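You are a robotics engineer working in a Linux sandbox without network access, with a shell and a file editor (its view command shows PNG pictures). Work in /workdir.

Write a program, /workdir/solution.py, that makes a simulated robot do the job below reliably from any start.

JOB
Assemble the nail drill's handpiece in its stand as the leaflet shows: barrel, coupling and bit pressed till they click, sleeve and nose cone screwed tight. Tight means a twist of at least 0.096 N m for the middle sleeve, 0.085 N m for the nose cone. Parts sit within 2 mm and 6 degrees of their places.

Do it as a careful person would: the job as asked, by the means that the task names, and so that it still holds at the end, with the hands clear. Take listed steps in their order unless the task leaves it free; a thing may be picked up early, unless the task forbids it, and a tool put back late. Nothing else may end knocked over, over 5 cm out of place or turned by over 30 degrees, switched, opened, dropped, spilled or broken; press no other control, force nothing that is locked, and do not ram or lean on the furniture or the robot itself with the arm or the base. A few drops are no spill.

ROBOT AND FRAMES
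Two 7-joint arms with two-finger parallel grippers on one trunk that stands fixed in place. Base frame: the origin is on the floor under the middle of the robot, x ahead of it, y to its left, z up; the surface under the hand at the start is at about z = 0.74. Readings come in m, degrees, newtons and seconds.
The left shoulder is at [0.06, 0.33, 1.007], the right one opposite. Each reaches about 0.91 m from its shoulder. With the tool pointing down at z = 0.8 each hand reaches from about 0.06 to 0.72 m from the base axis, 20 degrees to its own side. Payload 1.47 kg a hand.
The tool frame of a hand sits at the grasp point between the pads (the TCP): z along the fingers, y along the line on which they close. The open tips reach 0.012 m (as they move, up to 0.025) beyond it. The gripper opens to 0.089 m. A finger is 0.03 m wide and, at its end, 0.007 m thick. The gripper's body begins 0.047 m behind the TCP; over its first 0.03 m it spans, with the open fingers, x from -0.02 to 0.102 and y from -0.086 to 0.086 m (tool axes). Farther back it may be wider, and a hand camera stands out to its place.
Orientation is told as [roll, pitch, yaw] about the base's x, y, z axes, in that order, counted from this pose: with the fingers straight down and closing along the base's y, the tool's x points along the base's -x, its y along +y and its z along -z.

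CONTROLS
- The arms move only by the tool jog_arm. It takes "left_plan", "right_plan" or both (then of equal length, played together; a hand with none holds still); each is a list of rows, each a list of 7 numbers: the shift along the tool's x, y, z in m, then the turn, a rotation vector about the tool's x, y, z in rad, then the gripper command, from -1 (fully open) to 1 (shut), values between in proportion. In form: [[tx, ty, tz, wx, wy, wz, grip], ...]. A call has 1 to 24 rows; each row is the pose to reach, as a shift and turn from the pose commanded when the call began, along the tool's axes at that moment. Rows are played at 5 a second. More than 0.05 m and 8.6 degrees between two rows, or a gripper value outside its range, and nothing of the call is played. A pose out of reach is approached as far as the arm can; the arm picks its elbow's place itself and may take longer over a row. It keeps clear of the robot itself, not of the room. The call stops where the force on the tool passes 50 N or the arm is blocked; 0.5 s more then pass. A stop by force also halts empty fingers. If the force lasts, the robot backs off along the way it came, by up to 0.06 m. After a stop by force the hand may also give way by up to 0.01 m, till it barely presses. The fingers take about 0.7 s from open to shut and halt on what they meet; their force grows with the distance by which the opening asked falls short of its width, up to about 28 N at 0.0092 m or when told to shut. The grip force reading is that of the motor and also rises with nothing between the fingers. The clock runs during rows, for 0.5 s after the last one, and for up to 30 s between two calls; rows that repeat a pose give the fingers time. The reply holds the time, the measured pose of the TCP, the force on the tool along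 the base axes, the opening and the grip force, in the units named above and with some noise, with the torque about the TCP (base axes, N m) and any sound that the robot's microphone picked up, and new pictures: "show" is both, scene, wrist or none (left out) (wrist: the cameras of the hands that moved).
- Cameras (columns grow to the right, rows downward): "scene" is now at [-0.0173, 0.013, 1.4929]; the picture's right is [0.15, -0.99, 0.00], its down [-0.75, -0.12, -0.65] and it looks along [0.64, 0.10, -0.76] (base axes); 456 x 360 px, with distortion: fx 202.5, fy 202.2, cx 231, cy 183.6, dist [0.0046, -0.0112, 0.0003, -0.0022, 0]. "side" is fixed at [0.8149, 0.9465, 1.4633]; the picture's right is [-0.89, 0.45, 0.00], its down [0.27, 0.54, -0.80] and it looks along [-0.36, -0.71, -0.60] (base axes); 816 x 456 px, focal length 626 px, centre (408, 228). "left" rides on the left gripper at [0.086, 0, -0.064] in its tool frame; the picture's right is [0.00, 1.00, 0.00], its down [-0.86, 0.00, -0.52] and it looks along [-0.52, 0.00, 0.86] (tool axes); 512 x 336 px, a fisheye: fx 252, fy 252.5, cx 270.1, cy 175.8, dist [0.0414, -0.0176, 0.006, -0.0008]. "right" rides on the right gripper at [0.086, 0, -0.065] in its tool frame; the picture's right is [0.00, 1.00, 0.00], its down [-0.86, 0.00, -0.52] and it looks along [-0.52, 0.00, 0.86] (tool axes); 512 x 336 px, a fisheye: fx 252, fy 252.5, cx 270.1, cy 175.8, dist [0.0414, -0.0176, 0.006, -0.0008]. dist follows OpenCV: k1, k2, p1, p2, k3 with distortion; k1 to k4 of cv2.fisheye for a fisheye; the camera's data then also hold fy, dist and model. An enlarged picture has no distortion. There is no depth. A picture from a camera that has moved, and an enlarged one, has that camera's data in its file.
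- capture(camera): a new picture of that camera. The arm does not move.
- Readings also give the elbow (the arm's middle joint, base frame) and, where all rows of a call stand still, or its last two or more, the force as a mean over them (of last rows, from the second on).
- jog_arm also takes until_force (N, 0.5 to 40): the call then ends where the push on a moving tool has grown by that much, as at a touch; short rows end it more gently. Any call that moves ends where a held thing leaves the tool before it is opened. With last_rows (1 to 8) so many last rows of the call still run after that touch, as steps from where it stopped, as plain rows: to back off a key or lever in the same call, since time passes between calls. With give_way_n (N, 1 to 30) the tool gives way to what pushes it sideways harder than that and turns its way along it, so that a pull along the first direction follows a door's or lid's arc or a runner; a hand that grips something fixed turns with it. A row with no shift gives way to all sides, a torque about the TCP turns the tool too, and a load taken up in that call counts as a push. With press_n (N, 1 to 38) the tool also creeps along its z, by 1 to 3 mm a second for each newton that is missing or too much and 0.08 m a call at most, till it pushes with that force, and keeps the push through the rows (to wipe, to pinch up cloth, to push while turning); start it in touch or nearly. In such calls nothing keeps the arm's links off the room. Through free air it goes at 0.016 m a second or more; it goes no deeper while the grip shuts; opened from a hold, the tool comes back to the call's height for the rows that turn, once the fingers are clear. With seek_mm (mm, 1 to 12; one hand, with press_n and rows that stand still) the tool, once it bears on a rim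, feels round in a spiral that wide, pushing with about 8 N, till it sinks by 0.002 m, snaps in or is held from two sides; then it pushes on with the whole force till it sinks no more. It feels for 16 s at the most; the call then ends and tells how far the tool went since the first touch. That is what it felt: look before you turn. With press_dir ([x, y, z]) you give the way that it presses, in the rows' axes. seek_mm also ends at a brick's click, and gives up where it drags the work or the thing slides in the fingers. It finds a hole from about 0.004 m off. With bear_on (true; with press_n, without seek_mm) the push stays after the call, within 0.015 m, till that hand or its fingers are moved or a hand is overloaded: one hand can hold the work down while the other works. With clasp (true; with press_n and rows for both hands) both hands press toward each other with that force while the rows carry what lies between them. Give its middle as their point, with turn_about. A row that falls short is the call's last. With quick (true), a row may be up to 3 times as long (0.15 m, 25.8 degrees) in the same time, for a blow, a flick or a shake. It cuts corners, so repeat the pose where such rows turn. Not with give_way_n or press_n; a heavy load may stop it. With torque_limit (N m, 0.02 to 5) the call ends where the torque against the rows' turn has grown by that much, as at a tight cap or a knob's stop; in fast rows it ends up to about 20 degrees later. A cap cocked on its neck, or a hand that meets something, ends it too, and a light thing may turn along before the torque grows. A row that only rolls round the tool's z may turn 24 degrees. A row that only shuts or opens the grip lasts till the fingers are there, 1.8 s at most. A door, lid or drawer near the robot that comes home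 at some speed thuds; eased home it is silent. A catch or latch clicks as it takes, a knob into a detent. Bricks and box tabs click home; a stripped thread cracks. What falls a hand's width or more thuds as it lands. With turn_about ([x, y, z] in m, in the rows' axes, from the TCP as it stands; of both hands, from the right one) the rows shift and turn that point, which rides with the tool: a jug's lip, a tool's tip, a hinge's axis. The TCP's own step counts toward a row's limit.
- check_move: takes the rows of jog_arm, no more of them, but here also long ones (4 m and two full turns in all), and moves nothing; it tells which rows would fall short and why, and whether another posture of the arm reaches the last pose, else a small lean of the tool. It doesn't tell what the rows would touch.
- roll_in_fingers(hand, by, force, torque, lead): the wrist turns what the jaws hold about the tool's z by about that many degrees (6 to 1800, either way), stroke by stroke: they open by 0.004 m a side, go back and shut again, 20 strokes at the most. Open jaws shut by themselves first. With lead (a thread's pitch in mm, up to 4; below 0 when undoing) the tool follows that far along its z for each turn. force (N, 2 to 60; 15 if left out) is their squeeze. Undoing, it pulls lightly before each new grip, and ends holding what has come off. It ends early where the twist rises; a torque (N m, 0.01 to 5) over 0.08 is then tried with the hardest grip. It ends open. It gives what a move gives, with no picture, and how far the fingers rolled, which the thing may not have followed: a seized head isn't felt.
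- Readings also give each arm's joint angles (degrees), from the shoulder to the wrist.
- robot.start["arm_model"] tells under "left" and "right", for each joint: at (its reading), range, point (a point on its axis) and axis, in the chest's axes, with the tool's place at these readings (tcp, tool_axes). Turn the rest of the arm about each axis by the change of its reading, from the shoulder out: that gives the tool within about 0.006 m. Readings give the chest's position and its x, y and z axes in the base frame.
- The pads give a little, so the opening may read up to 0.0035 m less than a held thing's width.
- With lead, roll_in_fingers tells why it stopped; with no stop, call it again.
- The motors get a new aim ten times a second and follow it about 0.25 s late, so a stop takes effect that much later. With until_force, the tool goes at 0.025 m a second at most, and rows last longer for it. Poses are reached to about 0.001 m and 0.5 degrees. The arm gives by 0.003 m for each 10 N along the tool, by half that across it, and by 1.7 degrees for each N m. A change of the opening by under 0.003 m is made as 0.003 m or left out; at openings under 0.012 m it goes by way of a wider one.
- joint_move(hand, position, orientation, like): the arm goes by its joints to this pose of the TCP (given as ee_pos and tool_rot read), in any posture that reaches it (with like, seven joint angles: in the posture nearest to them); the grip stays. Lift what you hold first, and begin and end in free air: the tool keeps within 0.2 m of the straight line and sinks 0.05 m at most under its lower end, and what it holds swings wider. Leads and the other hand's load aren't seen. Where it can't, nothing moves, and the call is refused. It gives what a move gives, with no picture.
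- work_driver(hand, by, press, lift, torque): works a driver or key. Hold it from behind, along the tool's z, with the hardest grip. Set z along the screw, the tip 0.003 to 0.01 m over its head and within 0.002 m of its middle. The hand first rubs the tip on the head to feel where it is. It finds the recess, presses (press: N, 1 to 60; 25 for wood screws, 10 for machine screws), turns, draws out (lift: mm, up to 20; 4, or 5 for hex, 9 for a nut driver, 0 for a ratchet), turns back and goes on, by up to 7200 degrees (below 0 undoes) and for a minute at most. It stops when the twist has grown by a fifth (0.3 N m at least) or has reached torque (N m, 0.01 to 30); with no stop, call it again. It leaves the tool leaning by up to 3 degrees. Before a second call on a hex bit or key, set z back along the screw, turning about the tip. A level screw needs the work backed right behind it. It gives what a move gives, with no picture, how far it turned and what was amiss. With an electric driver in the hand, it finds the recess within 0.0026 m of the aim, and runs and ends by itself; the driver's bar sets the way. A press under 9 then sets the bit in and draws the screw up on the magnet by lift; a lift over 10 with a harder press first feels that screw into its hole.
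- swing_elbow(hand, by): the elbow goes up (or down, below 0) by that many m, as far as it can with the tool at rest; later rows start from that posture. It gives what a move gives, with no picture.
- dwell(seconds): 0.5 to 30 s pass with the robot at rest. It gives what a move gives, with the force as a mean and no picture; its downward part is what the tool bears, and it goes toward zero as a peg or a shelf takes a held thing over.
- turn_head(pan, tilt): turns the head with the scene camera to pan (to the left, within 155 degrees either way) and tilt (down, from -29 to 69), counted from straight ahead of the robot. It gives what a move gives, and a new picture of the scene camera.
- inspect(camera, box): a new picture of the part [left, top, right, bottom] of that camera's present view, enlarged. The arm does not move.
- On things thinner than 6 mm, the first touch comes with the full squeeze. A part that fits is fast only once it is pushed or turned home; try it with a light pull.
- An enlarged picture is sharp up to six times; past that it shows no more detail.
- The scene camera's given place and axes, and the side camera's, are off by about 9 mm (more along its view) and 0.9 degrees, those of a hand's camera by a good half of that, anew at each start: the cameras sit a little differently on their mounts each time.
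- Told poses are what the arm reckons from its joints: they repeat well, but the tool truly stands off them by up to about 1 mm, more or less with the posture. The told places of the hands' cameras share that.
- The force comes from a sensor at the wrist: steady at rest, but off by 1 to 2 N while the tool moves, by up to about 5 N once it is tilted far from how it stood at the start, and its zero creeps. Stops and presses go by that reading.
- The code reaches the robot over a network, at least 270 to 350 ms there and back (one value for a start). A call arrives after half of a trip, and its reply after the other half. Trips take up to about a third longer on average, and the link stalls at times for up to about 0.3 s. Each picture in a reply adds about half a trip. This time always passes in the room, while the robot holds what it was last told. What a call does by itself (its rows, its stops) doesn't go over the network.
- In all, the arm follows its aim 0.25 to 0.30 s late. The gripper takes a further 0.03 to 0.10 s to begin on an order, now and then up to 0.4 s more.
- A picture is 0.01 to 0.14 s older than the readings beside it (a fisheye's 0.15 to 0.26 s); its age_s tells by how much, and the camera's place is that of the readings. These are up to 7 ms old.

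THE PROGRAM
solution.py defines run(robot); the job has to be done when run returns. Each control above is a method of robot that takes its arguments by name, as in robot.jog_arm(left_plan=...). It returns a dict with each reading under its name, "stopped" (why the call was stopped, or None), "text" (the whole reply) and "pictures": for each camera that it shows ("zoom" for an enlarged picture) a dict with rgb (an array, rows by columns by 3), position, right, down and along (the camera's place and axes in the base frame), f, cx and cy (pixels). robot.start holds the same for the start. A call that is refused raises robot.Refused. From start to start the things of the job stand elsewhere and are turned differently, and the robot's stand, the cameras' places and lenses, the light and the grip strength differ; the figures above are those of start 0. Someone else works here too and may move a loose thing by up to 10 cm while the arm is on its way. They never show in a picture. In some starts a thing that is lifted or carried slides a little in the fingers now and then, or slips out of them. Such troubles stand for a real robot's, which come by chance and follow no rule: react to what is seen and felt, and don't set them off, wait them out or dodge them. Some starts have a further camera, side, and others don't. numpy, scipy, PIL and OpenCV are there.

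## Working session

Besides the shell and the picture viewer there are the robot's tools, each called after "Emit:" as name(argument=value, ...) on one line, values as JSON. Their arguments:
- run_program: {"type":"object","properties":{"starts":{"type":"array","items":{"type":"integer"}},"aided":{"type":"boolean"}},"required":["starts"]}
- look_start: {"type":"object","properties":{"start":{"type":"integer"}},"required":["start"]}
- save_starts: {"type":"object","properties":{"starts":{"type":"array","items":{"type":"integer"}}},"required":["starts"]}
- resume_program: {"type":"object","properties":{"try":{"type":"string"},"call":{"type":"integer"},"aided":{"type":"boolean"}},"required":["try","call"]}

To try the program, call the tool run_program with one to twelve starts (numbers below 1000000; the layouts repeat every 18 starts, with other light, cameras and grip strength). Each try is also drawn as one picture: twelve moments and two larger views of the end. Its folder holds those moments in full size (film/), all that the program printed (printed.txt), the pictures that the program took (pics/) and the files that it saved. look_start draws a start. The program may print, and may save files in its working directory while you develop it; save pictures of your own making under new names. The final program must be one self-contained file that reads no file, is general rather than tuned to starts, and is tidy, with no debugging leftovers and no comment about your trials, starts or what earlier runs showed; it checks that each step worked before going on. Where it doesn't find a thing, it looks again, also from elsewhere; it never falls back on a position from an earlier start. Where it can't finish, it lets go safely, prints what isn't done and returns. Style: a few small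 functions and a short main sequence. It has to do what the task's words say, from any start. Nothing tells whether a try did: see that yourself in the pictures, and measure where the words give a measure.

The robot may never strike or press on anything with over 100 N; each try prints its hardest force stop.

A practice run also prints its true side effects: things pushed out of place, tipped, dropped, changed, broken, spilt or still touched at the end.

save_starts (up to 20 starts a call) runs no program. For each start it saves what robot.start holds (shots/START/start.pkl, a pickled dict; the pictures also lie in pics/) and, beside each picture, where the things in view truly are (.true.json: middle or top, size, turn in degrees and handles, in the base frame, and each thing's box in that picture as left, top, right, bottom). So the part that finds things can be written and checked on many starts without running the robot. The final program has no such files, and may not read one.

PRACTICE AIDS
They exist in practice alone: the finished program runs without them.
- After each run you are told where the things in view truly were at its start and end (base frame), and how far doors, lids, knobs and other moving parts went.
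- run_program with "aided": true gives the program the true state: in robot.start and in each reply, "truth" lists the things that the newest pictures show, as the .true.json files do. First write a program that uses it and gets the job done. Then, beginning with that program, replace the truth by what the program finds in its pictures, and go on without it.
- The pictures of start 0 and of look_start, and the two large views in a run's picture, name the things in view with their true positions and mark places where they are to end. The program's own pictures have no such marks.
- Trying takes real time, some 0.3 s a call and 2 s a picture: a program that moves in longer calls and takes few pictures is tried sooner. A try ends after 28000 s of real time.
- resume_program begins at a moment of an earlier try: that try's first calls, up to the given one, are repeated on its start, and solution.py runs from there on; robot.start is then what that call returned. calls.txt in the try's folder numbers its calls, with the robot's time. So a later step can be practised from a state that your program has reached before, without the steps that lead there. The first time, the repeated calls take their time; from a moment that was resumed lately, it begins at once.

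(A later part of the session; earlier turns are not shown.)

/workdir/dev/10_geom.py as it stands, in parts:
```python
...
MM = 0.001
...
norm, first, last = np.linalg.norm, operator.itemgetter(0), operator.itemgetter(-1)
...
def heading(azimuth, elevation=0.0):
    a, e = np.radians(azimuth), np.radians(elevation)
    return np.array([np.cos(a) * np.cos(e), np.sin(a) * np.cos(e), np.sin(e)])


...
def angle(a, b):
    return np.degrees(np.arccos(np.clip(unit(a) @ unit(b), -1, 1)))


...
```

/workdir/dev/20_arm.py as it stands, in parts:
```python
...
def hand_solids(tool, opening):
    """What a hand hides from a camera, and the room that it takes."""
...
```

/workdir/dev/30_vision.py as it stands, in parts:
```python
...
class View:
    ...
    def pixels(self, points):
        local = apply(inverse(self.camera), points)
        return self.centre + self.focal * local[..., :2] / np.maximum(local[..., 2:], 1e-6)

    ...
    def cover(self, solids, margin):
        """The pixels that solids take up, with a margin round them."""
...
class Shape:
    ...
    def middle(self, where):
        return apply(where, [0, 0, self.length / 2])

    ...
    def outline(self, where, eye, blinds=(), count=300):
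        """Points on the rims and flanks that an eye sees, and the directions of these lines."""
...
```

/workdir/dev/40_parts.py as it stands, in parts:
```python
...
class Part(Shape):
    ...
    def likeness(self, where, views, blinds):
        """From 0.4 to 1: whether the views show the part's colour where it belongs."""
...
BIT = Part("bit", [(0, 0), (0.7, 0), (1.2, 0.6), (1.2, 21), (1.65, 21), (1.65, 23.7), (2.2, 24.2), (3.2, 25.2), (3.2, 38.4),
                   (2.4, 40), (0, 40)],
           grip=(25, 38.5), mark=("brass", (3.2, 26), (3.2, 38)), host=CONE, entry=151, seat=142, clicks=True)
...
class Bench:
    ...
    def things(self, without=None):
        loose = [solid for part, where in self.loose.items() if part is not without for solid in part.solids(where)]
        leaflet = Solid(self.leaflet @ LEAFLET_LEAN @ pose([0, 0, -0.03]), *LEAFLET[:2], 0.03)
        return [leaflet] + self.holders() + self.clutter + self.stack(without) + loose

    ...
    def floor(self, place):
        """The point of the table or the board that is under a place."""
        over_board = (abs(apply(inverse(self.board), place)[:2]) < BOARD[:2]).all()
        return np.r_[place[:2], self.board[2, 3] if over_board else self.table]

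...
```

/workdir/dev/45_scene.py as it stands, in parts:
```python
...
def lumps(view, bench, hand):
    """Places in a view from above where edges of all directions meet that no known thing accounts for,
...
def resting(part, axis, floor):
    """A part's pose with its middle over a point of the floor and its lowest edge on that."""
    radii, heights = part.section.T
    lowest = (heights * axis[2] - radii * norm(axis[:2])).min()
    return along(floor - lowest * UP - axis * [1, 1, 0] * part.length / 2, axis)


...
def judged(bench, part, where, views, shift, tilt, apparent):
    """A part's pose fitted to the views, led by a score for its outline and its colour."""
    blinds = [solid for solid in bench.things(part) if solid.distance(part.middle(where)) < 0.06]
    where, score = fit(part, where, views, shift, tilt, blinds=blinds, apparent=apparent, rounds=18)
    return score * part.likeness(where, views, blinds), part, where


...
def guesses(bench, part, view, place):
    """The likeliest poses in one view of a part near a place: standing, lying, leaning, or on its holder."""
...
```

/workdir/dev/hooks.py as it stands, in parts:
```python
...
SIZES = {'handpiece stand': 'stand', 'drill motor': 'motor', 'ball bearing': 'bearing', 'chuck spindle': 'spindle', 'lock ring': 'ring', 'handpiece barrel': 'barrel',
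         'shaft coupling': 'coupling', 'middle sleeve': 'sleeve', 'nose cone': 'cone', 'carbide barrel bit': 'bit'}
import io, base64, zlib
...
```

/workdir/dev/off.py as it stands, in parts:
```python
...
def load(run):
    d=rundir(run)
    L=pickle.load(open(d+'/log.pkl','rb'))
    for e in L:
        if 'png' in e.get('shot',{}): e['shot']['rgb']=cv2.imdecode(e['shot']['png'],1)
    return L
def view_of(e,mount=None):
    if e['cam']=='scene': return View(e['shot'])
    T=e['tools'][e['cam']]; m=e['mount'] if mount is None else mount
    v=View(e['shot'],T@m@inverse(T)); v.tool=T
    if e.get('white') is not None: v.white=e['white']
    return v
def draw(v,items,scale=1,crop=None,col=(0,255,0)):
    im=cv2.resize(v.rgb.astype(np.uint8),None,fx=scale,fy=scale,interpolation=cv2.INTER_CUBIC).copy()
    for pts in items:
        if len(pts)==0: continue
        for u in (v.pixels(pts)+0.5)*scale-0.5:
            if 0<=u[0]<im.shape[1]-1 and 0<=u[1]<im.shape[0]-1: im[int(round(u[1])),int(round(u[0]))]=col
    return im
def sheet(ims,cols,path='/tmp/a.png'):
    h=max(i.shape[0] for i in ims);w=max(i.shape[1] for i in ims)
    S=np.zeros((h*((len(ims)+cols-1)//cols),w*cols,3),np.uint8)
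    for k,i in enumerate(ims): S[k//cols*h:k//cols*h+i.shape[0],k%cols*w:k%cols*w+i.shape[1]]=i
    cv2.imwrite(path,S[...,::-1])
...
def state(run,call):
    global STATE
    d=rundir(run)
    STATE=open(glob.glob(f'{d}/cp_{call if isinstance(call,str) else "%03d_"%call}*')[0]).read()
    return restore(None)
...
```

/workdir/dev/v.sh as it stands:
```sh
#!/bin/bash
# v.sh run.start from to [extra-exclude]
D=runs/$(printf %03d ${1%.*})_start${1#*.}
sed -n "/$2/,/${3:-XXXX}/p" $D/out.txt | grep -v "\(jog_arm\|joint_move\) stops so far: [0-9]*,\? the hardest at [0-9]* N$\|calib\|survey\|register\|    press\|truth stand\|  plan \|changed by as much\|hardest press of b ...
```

View /workdir/runs/023_start8/film.png

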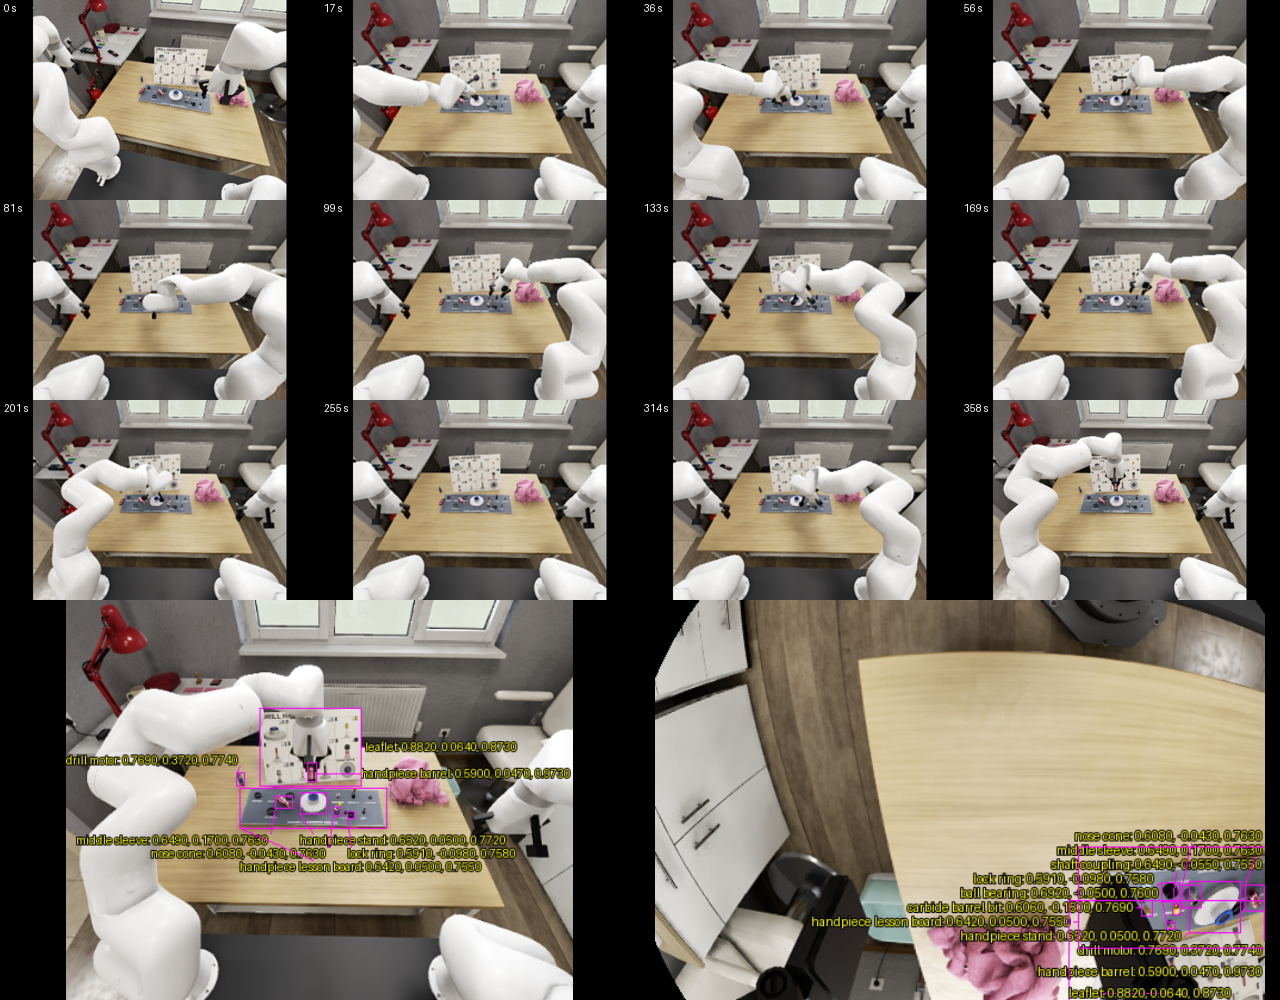

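```bash
cd /workdir && W=150 dev/v.sh 22.9 "done nose cone" "XXXX" "refused\|^ *File\|Traceback" | head -70
```

```text
== checkpoint 541 done nose cone t 1354.2
grasp right 0.015 [[-0.227 0.125 -0.966] [0.005 -0.003 0.045]] direct
last look 0.587 [-0.183 -0.380 -0.024] 1.594
at grasp [0.027 -0.008 -0.507] [0.7 0.2 0.3] None
closed 0.006 28.0 [0.6 0.1 0.3]
lifted 0.006 [0.0 0.3 0.1]
TROUBLE the right hand cannot get there
truth bit [0.563 -0.199 0.834] yaw -90.0 tilt 6 [0.814 0.854]
examine right [0.513 -0.066 0.757] bit 0.154
examine right [0.620 -0.162 0.757] bit 0.094
examine right [0.564 -0.198 0.763] bit 0.258
#599 found bit 0.31 alt 0.00 flip 0.11 err 0.9 tilt 90/90 [0.539 -0.194 0.753] [-0.97 -0.25 -0.01]
TROUBLE no way was found to take the bit
truth bit [0.539 -0.195 0.752] yaw -77.0 tilt 90 [0.748 0.756]
examine right [0.539 -0.194 0.763] bit 0.110
examine right [0.509 -0.068 0.757] bit 0.151
examine right [0.534 -0.195 0.757] bit 0.159
examine right [0.616 -0.102 0.757] bit 0.092
examine right [0.521 -0.201 0.757] bit 0.155
examine right [0.564 -0.198 0.763] bit 0.235
#662 found bit 0.29 alt 0.00 flip 0.11 err 1.8 tilt 86/90 [0.539 -0.196 0.751] [-0.98 -0.17 0.07]
grasp right 0.015 [[-0.02 1.0 0.0] [0.0 -0.022 0.046]] direct
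last look 0.213 [0.141 0.963 0.010] 1.744
TROUBLE the bit is not where it was
truth bit [0.539 -0.195 0.752] yaw -77.0 tilt 90 [0.748 0.756]
examine right [0.539 -0.196 0.763] bit 0.109
examine right [0.509 -0.069 0.757] bit 0.151
examine right [0.534 -0.194 0.757] bit 0.158
examine right [0.616 -0.102 0.757] bit 0.092
examine right [0.521 -0.201 0.757] bit 0.155
examine right [0.564 -0.198 0.763] bit 0.222
#703 found bit 0.26 alt 0.00 flip 0.11 err 1.6 tilt 88/90 [0.539 -0.196 0.751] [-0.99 -0.15 0.03]
examine left [0.511 0.011 0.757] bit 0.157
examine right [0.518 -0.200 0.757] bit 0.157
examine left [0.513 0.010 0.757] bit 0.178
#735 found bit 0.12 alt 0.00 flip 0.13 err 203.2 tilt 86/90 [0.502 0.005 0.749] [0.03 -1.0 0.05]
examine right [0.734 -0.605 0.757] bit 0.118
examine right [0.622 -0.474 0.757] bit 0.062
    _run(robot)
    ~~~~^^^^^^^
    while undone and assemble(rig bench undone[0]):
                     ~~~~~~~~^^^^^^^^^^^^^^^^^^^^^^^
    arm = fetch(rig bench part)
    search(rig bench [part])
    ~~~~~~^^^^^^^^^^^^^^^^^^^^
    for place in leads(rig bench wanted):
                 ~~~~~^^^^^^^^^^^^^^^^^^^^
    found = lumps(look_down(arm bench station 0.28) bench hand_solids(arm.tool arm.opening))
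                  ~~~~~~~~~^^^^^^^^^^^^^^^^^^^^^^^^^^^
    return look(arm bench target [heading(azimuth 76) for azimuth in (180 135 225)] 1.15 * size size)
    aim(arm bench target directions distance costs subject headroom=0.07)
    ~~~^^^^^^^^^^^^^^^^^^^^^^^^^^^^^^^^^^^^^^^^^^^^^^^^^^^^^^^^^^^^^^^^^^^^^^^^^
    arm.reach(goals.reshape(-1 4 4) bench.solids() + [bench.layer(headroom)] np.repeat(costs goals.shape[1]) room=0.015)
    ~~~~~~~~~^^^^^^^^^^^^^^^^^^^^^^^^^^^^^^^^^^^^^^^^^^^^^^^^^^^^^^^^^^^^^^^^^^^^^^^^^^^^^^^^^^^^^^^^^^^^^^^^^^^^^^^^^^^^^^^^^
    self.travel(goals[best] joints[best] solids)
    ~~~~~~~~~~~^^^^^^^^^^^^^^^^^^^^^^^^^^^^^^^^^^^
    self.swing(postures[1])
    ~~~~~~~~~~^^^^^^^^^^^^^
    self.rig.call("joint_move" hand=self.name position=tool[:3 3].tolist(),
    ~~~~~~~~~~~~~^^^^^^^^^^^^^^^^^^^^^^^^^^^^^^^^^^^^^^^^^^^^^^^^^^^^^^^^^^^^^
                  orientation=orientation.tolist() like=np.degrees(posture).tolist())
                  ^^^^^^^^^^^^^^^^^^^^^^^^^^^^^^^^^^^^^^^^^^^^^^^^^^^^^^^^^^^^^^^^^^^^
    if r.get('time' 0) > 1900: raise SystemError('time cap')
                                ^^^^^^^^^^^^^^^^^^^^^^^^^^^^^
SystemError: time cap
```

```bash
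cd /workdir && cat > /tmp/r4.py <<'E'
exec(open('/workdir/dev/off.py').read())
L=load('22.9')
ims=[]
for e in L:
    if e['n']>560 and e['n']<670 and e['tag'] in('examine','second','pick bit'):
        v=view_of(e); t=e['truth']['carbide barrel bit']; c=np.array(t['centre'])
        u=v.pixels(c)
        if (u>0).all() and (u<v.rgb.shape[0]).all():
            W=resting(BIT,heading(-77-90),np.r_[c[:2],c[2]-0.0032])
            im=draw(v,[]); cv2.putText(im,'%d %s'%(e['n'],e['tag']),(5,15),0,0.5,(255,255,0)); ims.append(im); print(e['n'],e['tag'],im.shape,e['note'].get('place'))
sheet(ims[:9],3)
E
rm -f /tmp/a.png; python3 /tmp/r4.py
```

```text
562 examine (512, 512, 3) [ 0.6202 -0.162   0.7579]
597 examine (512, 512, 3) [ 0.5648 -0.1983  0.7639]
599 second (512, 512, 3) [ 0.5648 -0.1983  0.7639]
607 second (512, 512, 3) [ 0.5648 -0.1983  0.7639]
627 examine (512, 512, 3) [ 0.5392 -0.1944  0.7639]
633 examine (512, 512, 3) [ 0.5344 -0.1952  0.7579]
641 examine (512, 512, 3) [ 0.5212 -0.2012  0.7579]
660 examine (512, 512, 3) [ 0.5648 -0.1983  0.7639]
662 second (512, 512, 3) [ 0.5648 -0.1983  0.7639]
665 pick bit (512, 512, 3) [ 0.5648 -0.1983  0.7639]
668 examine (512, 512, 3) [ 0.5393 -0.1962  0.7639]
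```

View /tmp/a.png

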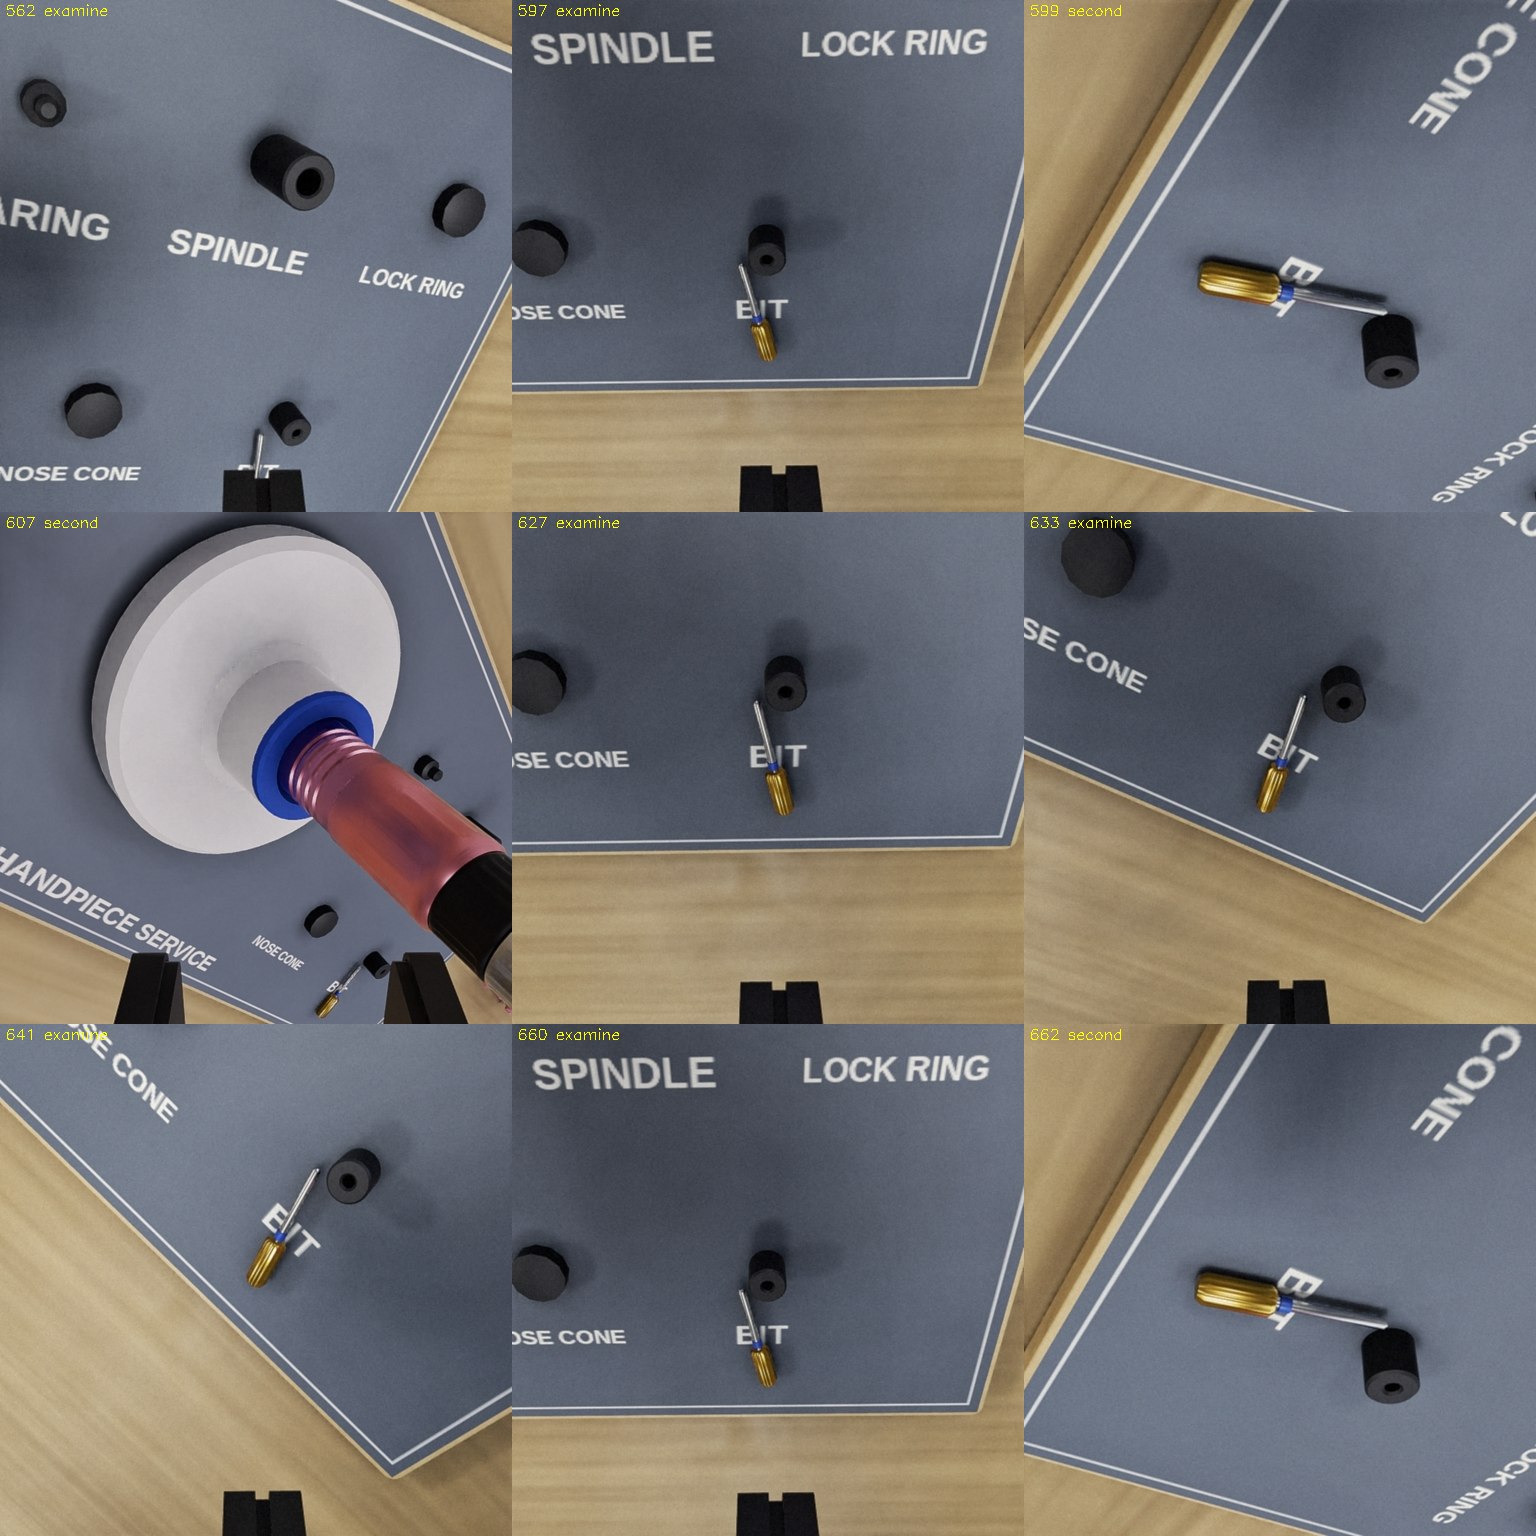

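```bash
cd /workdir && cat > /tmp/r5.py <<'E'
exec(open('/workdir/dev/off.py').read())
L=load('22.9'); rig,bench,_=state('22.9','*done_nose'); bench.loose.clear()
ims=[]
for e in L:
    if e['n'] in (597,599,627,633,641,662,665):
        v=view_of(e); t=e['truth']['carbide barrel bit']; c=np.array(t['centre'])
        W0=resting(BIT,heading(-77-90),bench.floor(c))
        s,_,W=max((judged(bench,BIT,W0,[v],0.002,4,0.001) for _ in range(3)),key=first)
        known = [solid for solid in bench.things()[1:] if solid not in bench.clutter and max(solid.half) > 5 * MM]
        v2=view_of(e); v2.ignored = v2.cover(known, MM)
        G=guesses(bench,BIT,v2,e['note']['place'])
        print(e['n'],'true %.2f like %.2f'%(s,BIT.likeness(W,[v],[])),(BIT.middle(W)-BIT.middle(W0)).round(4),W[:3,2].round(2),'| guesses',[(round(g[0],2),round(1e3*norm((BIT.middle(g[2])-c)[:2])),round(angle(g[2][:3,2],W0[:3,2]))) for g in G])
        P=BIT.outline(W,v.eye)[0]; u=v.pixels(BIT.middle(W)).astype(int)*3
        im=draw(v,[P],3); im=np.pad(im,((300,300),(300,300),(0,0)))[u[1]+50:u[1]+550,u[0]+50:u[0]+550]; ims.append(im)
sheet(ims[:6],3)
E
rm -f /tmp/a.png; python3 /tmp/r5.py
```

```text
597 true 0.26 like 1.00 [-0.0006  0.0006 -0.0004] [-0.97 -0.25 -0.03] | guesses [(np.float64(0.1), 24, 97), (np.float64(0.09), 19, 88), (0.26, 4, 6), (0.24, 8, 30), (np.float64(0.08), 3, 170), (0.23, 4, 2), (np.float64(0.05), 24, 95), (np.float64(0.05), 25, 86)]
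599 true 0.37 like 1.00 [ 0.0005 -0.0001 -0.0002] [-0.97 -0.23  0.01] | guesses [(np.float64(0.03), 42, 89), (np.float64(0.02), 6, 91), (np.float64(0.33), 7, 35), (np.float64(0.23), 10, 22), (np.float64(0.29), 8, 15), (np.float64(0.34), 7, 21), (np.float64(0.01), 26, 93), (np.float64(0.01), 24, 86)]
627 true 0.28 like 1.00 [-0.0022 -0.0001 -0.0026] [-0.97 -0.23  0.05] | guesses [(np.float64(0.08), 13, 87), (np.float64(0.11), 19, 97), (np.float64(0.11), 27, 94), (np.float64(0.11), 36, 77), (np.float64(0.11), 32, 92), (np.float64(0.11), 27, 71), (np.float64(0.02), 23, 94), (np.float64(0.05), 25, 97)]
633 true 0.24 like 1.00 [-0.0003 -0.0006 -0.0016] [-0.98 -0.21  0.04] | guesses [(np.float64(0.06), 4, 89), (np.float64(0.06), 24, 89), (np.float64(0.16), 30, 83), (np.float64(0.16), 29, 64), (np.float64(0.1), 41, 79), (np.float64(0.16), 34, 61)]
641 true 0.27 like 1.00 [-0.      0.0001 -0.0005] [-0.98 -0.22 -0.  ] | guesses [(np.float64(0.12), 1, 90), (np.float64(0.09), 5, 86), (np.float64(0.14), 39, 100), (np.float64(0.16), 39, 57), (np.float64(0.16), 42, 63), (np.float64(0.15), 38, 84)]
662 true 0.36 like 1.00 [-0.0003  0.0002 -0.    ] [-0.98 -0.22  0.02] | guesses [(np.float64(0.02), 7, 95), (np.float64(0.04), 38, 91), (np.float64(0.33), 7, 27), (np.float64(0.28), 10, 11), (np.float64(0.33), 6, 18), (0.34, 7, 27), (np.float64(0.02), 25, 88), (np.float64(0.01), 28, 85)]
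665 true 0.26 like 1.00 [-0.0017 -0.001  -0.0031] [-0.97 -0.23 -0.01] | guesses [(np.float64(0.1), 17, 91), (np.float64(0.09), 3, 87), (np.float64(0.08), 5, 177), (np.float64(0.07), 4, 160), (np.float64(0.09), 6, 163), (np.float64(0.07), 2, 164), (np.float64(0.04), 25, 90), (np.float64(0.03), 25, 89)]
```

View /tmp/a.png

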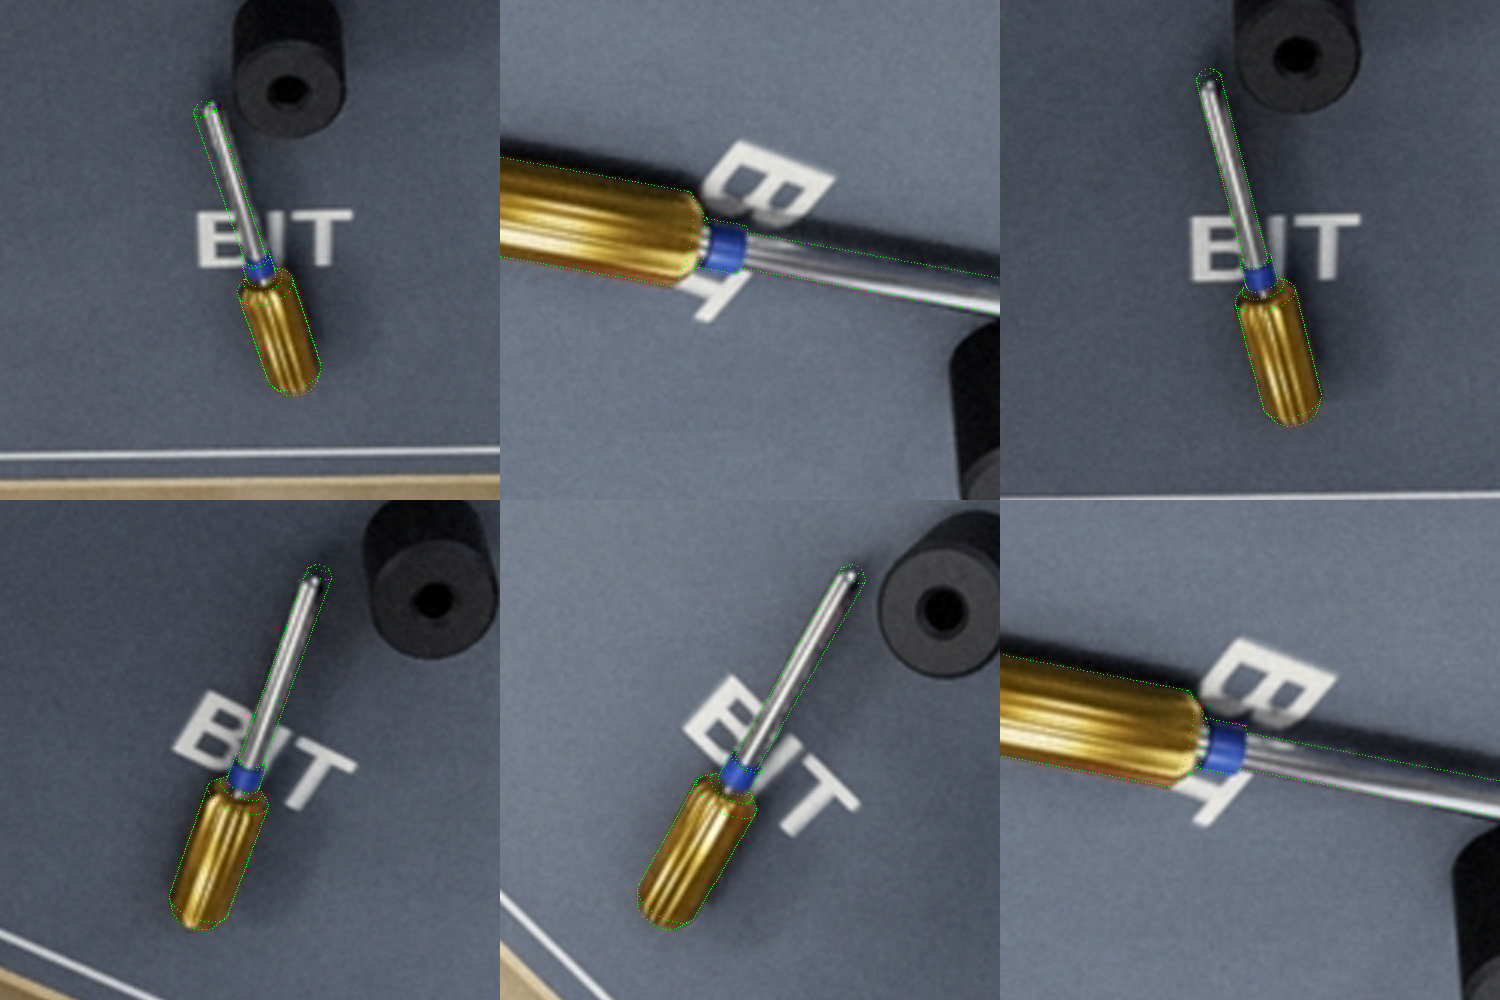

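```bash
cd /workdir && cat > /tmp/r6.py <<'E'
exec(open('/workdir/dev/off.py').read())
L=load('22.9'); rig,bench,_=state('22.9','*done_nose'); bench.loose.clear()
ims=[]
for e in L:
    if e['n']>545 and e['n']<720 and e['tag']=='survey':
        v=view_of(e); t=e['truth']['carbide barrel bit']; c=np.array(t['centre'])
        u=v.pixels(c)
        if (u>0).all() and (u<v.rgb.shape[0]).all():
            F=lumps(v,bench,hand_solids(v.tool,e['widths'][e['cam']]))
            print(e['n'],[(round(float(s),2),round(1e3*norm((p-c)[:2]))) for s,p in F[:7]])
            im=draw(v,[]);
            for s,p in F[:7]:
                q=v.pixels(p).astype(int); cv2.circle(im,tuple(q.tolist()),12,(0,255,0)); cv2.putText(im,'%.2f'%s,tuple((q+8).tolist()),0,0.5,(255,255,0))
            ims.append(im)
sheet(ims[:3],3)
E
rm -f /tmp/a.png; python3 /tmp/r6.py
```

```text
578 [(0.24, 216), (0.21, 26), (0.2, 251), (0.14, 180), (0.14, 76)]
595 [(0.24, 27), (0.18, 89), (0.14, 162), (0.13, 108)]
629 [(0.4, 130), (0.31, 5), (0.3, 121), (0.27, 83), (0.18, 75), (0.17, 153), (0.15, 84)]
637 [(0.24, 254), (0.23, 215), (0.21, 26), (0.14, 75)]
639 [(0.29, 19), (0.15, 85), (0.14, 150), (0.13, 101)]
670 [(0.42, 129), (0.33, 4), (0.31, 121), (0.26, 84), (0.19, 75), (0.19, 156), (0.17, 85)]
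678 [(0.25, 213), (0.2, 254), (0.15, 143), (0.13, 76), (0.13, 54)]
680 [(0.3, 19), (0.16, 85), (0.14, 162), (0.14, 100), (0.12, 243)]
705 [(0.31, 209), (0.19, 135), (0.19, 23), (0.15, 54), (0.14, 84), (0.13, 122)]
714 [(0.17, 84), (0.15, 167), (0.15, 163)]
716 [(0.15, 206)]
```

View /tmp/a.png

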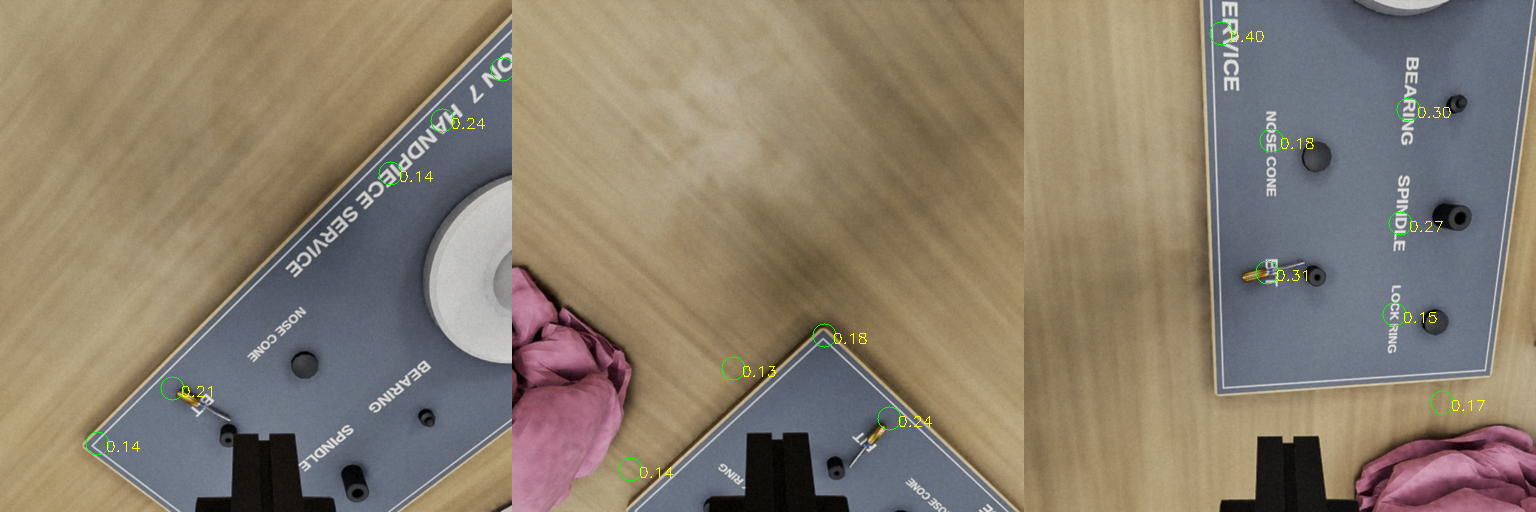

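```bash
cd /workdir && W=130 dev/v.sh 22.8 "done barrel" "done motor" "refused\|last look\|at grasp\|closed\|lifted\|poised" | head -60; ls runs/022_start8/d_*over_motor*
```

```text
== checkpoint 282 done barrel t 769.8
grasp left 0.028 [[-0.0 0.0 -1.0] [0.0 0.0 0.074]] direct
held [-0.084 0.988 3.455] tilt 0.659 score [0.46 0.46 0.46 0.46] off [-1.176 -0.145]
lowered to [-0.380 0.485 33.5] [1.0 -0.2 0.8]
truth motor [0.651 0.05 0.814] yaw -143.0 tilt 1 [0.779 0.848]
measured [-0.634 -0.571 32.9] tilt 0.740 0.319
truth motor [0.651 0.05 0.814] yaw -143.0 tilt 1 [0.779 0.848]
over left [-0.869 0.338 -3.775] 0.150 -4.5
TROUBLE the motor was not made out from above
truth motor [0.651 0.05 0.814] yaw -143.0 tilt 1 [0.779 0.848]
over left [-0.609 0.645 -3.986] 0.157 -3.7
TROUBLE the motor was not made out from above
truth motor [0.651 0.05 0.814] yaw -143.0 tilt 1 [0.779 0.848]
over left [-0.237 -0.274 -2.234] 0.160 -4.1
TROUBLE the motor was not made out from above
truth motor [0.651 0.05 0.814] yaw -143.0 tilt 1 [0.779 0.848]
loosen 0.202 [0.205 0.005 -5.224] [-0.022 -0.008 0.999]
grasp right 0.028 [[0.234 0.11 -0.966] [-0.005 -0.002 0.075]] direct
held [-1.005 -2.397 -1.473] tilt 2.516 score [0.47 0.47 0.47 0.47] off [-0.653 -2.122]
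lowered to [0.325 0.169 27.0] [0.6 0.1 5.3]
truth motor [0.651 0.05 0.814] yaw -123.0 tilt 1 [0.779 0.848]
measured [-1.257 0.364 26.6] tilt 3.256 0.429
truth motor [0.651 0.05 0.814] yaw -123.0 tilt 0 [0.779 0.848]
== checkpoint 383 done motor t 984.0
runs/022_start8/d_318_over_motor.jpg
runs/022_start8/d_324_over_motor.jpg
runs/022_start8/d_347_over_motor.jpg
```

```bash
cd /workdir && W=130 dev/v.sh 22.10 "done middle" "done bearing" "refused\|last look\|at grasp\|closed\|lifted\|poised" | head -60; W=130 dev/v.sh 22.7 "done barrel" "done motor" "refused\|last look\|at grasp\|closed\|lifted\|poised" | head -22
```

```text
== checkpoint 348 done middle sleeve t 892.0
grasp right 0.023 [[0.0 0.0 -1.0] [0.0 0.0 0.028]] direct
held [-0.291 -1.258 -0.440] tilt 1.181 score [0.31 0.31 0.3 0.31] off [0.331 -1.340]
lowered to [0.367 0.327 132.3] [-0.3 -1.1 6.0]
truth bearing [0.602 0.001 0.889] yaw -45.0 tilt 0 [0.885 0.893]
wiggled to [-0.205 0.326 132.2] [0.6 -0.7 3.5]
truth bearing [0.602 0.001 0.888] yaw -45.0 tilt 0 [0.884 0.893]
held [-0.379 0.187 0.355] tilt 0.968 score [0.33 0.32 0.23 0.18] off [-0.621 0.477]
checked 132.5
truth bearing [0.602 0.001 0.888] yaw -45.0 tilt 0 [0.884 0.893]
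held [-0.402 1.293 -0.177] tilt 1.266 score [0.25 0.25 0.18 0.17] off [-1.323 0.571]
lowered to [0.787 0.214 133.0] [0.8 0.1 0.9]
truth bearing [0.603 0.0 0.889] yaw -45.0 tilt 1 [0.885 0.893]
wiggled to [-0.020 0.549 132.0] [0.8 0.7 3.3]
truth bearing [0.602 0.0 0.888] yaw -45.0 tilt 1 [0.884 0.892]
held [0.026 -0.539 0.318] tilt 0.822 score [0.27 0.27 0.21 0.2] off [-0.029 -0.026]
checked 132.4
truth bearing [0.602 0.0 0.888] yaw -45.0 tilt 1 [0.884 0.892]
held [2.215 -0.679 -7.991] tilt 5.817 score [0.18 0.22 0.27 0.32] off [2.185 -1.876]
held [0.964 -1.590 -5.698] tilt 0.865 score [0.15 0.15 0.2 0.2] off [0.679 -2.106]
TROUBLE the left hand cannot get there
truth bearing [0.6 0.005 0.911] yaw -45.0 tilt 4 [0.906 0.915]
put down [0.323 -0.095 -2.296] [0.7 -0.1 0.5]
examine right [0.431 -0.003 0.754] bearing 0.366
#430 found bearing 0.42 alt 0.10 flip 0.33 err 1.4 tilt 1/0 [0.434 0.001 0.744] [-0.02 0.0 1.0]
grasp right 0.023 [[0.0 -0.0 -1.0] [0.0 0.0 0.028]] direct
held [0.086 -0.013 0.011] tilt 0.998 score [0.22 0.22 0.22 0.22] off [0.310 0.166]
lowered to [0.347 0.728 132.3] [0.6 0.1 1.0]
truth bearing [0.602 0.001 0.888] yaw -68.0 tilt 0 [0.884 0.893]
wiggled to [0.053 0.935 132.1] [1.2 0.6 4.0]
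truth bearing [0.602 0.001 0.888] yaw -68.0 tilt 0 [0.884 0.892]
held [3.466 -0.878 -14.6] tilt 1.856 score [0.25 0.25 0.22 0.31] off [2.877 -0.115]
checked 117.5
truth bearing [0.601 0.0 0.888] yaw -68.0 tilt 1 [0.884 0.892]
measured [-0.622 -0.824 133.7] tilt 2.867 0.422
truth bearing [0.601 0.0 0.888] yaw -68.0 tilt 1 [0.884 0.892]
over right [-0.616 0.066 -1.875] 0.412 2.1
measured [-0.275 0.750 131.6] tilt 0.972 0.476
truth bearing [0.601 0.0 0.888] yaw -68.0 tilt 1 [0.884 0.892]
TROUBLE the bearing is not home
truth bearing [0.601 0.0 0.888] yaw -68.0 tilt 1 [0.884 0.892]
over right [-1.782 -0.562 0.642] 0.475 2.6
measured [-0.125 0.120 131.7] tilt 1.220 0.470
truth bearing [0.6 0.0 0.888] yaw -68.0 tilt 1 [0.884 0.892]
TROUBLE the bearing is not home
truth bearing [0.6 0.0 0.888] yaw -68.0 tilt 1 [0.884 0.892]
over right [-2.302 -0.973 0.542] 0.509 2.5
measured [-0.183 0.326 131.5] tilt 1.362 0.469
truth bearing [0.6 0.0 0.888] yaw -68.0 tilt 2 [0.883 0.892]
== checkpoint 564 done bearing t 1276.0
== checkpoint 178 done barrel t 413.5
grasp left 0.028 [[0.0 -0.0 -1.0] [0.0 -0.0 0.074]] direct
TROUBLE the right hand cannot get there
truth motor [0.602 0.05 0.876] yaw -52.0 tilt 1 [0.841 0.91]
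put down [0.181 0.195 -0.421] [0.0 2.0 3.4]
examine right [0.430 -0.009 0.755] motor 0.621
#208 found motor 0.50 alt 0.11 flip 0.39 err 1.6 tilt 0/0 [0.43 -0.01 0.775] [0.0 0.0 1.0]
grasp left 0.028 [[0.0 -0.0 -1.0] [0.0 0.0 0.074]] direct
TROUBLE the right hand cannot get there
truth motor [0.602 0.05 0.876] yaw -97.0 tilt 0 [0.841 0.91]
put down [0.481 0.595 -0.291] [-0.3 1.3 2.6]
examine right [0.430 -0.008 0.755] motor 0.602
#254 found motor 0.53 alt 0.12 flip 0.41 err 1.0 tilt 0/0 [0.431 -0.009 0.775] [0.01 -0.01 1.0]
grasp left 0.028 [[-0.0 0.0 -1.0] [0.0 -0.0 0.074]] direct
held [1.117 -1.223 1.114] tilt 0.601 score [0.51 0.51 0.51 0.51] off [1.886 -0.849]
lowered to [0.233 -0.704 27.2] [0.7 2.1 0.7]
truth motor [0.602 0.05 0.814] yaw -141.0 tilt 0 [0.779 0.848]
measured [1.843 -0.225 27.3] tilt 1.942 0.494
truth motor [0.602 0.05 0.814] yaw -141.0 tilt 0 [0.779 0.848]
== checkpoint 288 done motor t 661.5
```

```bash
cd /workdir && sed -n '436,470p' runs/022_start8/out.txt | grep "register\|calibrated\|held" | cut -c1-150; grep "calibrated" runs/022_start8/out.txt | cut -c1-170; grep -n "register" runs/022_start10/out.txt | awk -F: '$1>174 && $1<250' | cut -c1-120; tail -3 runs/022_start10/out.txt | cut -c1-200; ls runs/022_start10/d_*bearing* | tr '\n' ' '; sed -n 81,92p runs/022_start7/out.txt | cut -c1-150
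```

```text
1257     register barrel 0.3762 [-0.3025, -0.1769, 3.1737] 0.3615 from -65 -1
1270     register barrel 0.2425 [-0.4676, 1.9191, -2.5755] 0.2562 from -165 -1
1270   held [-0.0845, 0.988, 3.455] tilt 0.6591 score [0.46, 0.46, 0.46, 0.46] off [-1.1763, -0.1453]
  41   calibrated [0.0002, 0.0069, 0.0065, -0.0014, -0.0018, -0.0065, 0.6516, 0.0498, 0.7514] 0.4319
  84   calibrated [-0.0001, -0.0, 0.0023, 0.0129, -0.0041, 0.0141, 0.6512, 0.0507, 0.7542] 0.8044
 976   calibrated [0.0001, 0.0064, 0.0076, -0.0021, 0.0004, -0.008, 0.6518, 0.0494, 0.7505] 0.5299
1370   calibrated [0.0001, 0.0064, 0.0069, -0.0035, 0.0003, -0.0103, 0.6517, 0.0497, 0.7509] 0.3699
182:1475     register middle sleeve 0.4636 [-1.5578, 0.7562, 0.4931] 0.0474 from 64 0
183:1487     register middle sleeve 0.4516 [0.4973, 1.1417, 0.3411] 0.6734 from 154 -8
190:1519     register middle sleeve 0.4735 [0.2306, 0.5779, 0.3071] 0.5871 from 154 -8
191:1537     register middle sleeve 0.4837 [-1.6804, 0.82, 0.6697] 0.1432 from 64 0
195:1543     register middle sleeve 0.3558 [-2.4872, 1.2144, 0.9341] 0.459 from 64 0
196:1560     register middle sleeve 0.3934 [-0.1215, -0.2491, 0.3642] 0.1754 from 164 -8
204:1598     register middle sleeve 0.4092 [-0.067, -0.0894, 0.2947] 0.2018 from 164 -8
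205:1630     register middle sleeve 0.5322 [-0.7277, 0.3525, 1.114] 0.1677 from 64 0
209:1636     register middle sleeve 0.3791 [-1.4134, 0.6819, 1.0495] 0.0793 from 64 0
210:1647     register middle sleeve 0.472 [-0.2232, -0.4094, 0.1686] 0.0176 from 154 -8
212:1651     register middle sleeve 0.4677 [-0.344, -0.6001, 0.3578] 0.0147 from 154 -8
213:1660     register middle sleeve 0.377 [-1.6262, 0.7857, 0.9585] 0.2317 from 64 0
215:1664     register middle sleeve 0.3731 [-1.5305, 0.7404, 0.9044] 0.1492 from 64 0
228:1742     register middle sleeve 0.3572 [-1.4764, 0.8563, 0.9126] 0.4412 from 64 -8
229:1757     register middle sleeve 0.3756 [-0.1888, -0.3804, 0.5598] 0.0846 from 164 -8
237:1801     register middle sleeve 0.3897 [-0.1009, -0.2914, 0.1285] 0.0363 from 164 -8
238:1822     register middle sleeve 0.4221 [-1.8794, 0.9106, 0.9582] 0.3324 from 64 0
242:1829     register middle sleeve 0.406 [-1.7853, 0.8661, 0.9585] 0.2697 from 64 0
2989    truth bit [0.603, 0.0, 0.914] yaw 170.0 tilt 1 [0.894, 0.934]
2989    truth stand [0.602, 0.001, 0.772] yaw -90.0 tilt 0 [0.749, 0.795]
2989 == checkpoint 749 done bit t 1756.9
runs/022_start10/d_351_pick_bearing.jpg runs/022_start10/d_366_insert_bearing.jpg runs/022_start10/d_378_insert_bearing.jpg runs/022_start10/d_386_insert_bearing.jpg runs/022_start10/d_402_insert_bearing.jpg runs/022_start10/d_408_insert_bearing.jpg runs/022_start10/d_414_insert_bearing.jpg runs/022_start10/d_433_pick_bearing.jpg runs/022_start10/d_450_insert_bearing.jpg runs/022_start10/d_467_insert_bearing.jpg runs/022_start10/d_470_measure_bearing.jpg runs/022_start10/d_478_over_bearing.jpg runs/022_start10/d_495_measure_bearing.jpg runs/022_start10/d_522_over_bearing.jpg runs/022_start10/d_539_measure_bearing.jpg runs/022_start10/d_547_over_bearing.jpg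 runs/022_start10/d_564_measure_bearing.jpg  684   plan left 0 3.2199
 685   plan right 0 3.7664
 685   grasp left 0.028 [[0.0, -0.0, -1.0], [0.0, -0.0, 0.074]] direct
 695   last look 0.594 [-0.2905, 0.2522, -0.2855] 0.7799
 700   at grasp [0.1742, -0.1592, -0.5133] [0.1, 0.8, 0.0] None
 702   closed 0.0189 27.2 [-0.4, 0.8, 0.3]
 708   lifted 0.0189 [0.0, 0.8, -0.9]
 720     register barrel 0.347 [-0.2281, -0.2322, 0.8058] 0.4171 from -71 -10
 721 TROUBLE the right hand cannot get there
 721    truth motor [0.602, 0.05, 0.876] yaw -52.0 tilt 1 [0.841, 0.91]
 736   put down [0.1812, 0.1952, -0.4216] [0.0, 2.0, 3.4]
 750   examine right [0.4304, -0.009, 0.7551] motor 0.621
```

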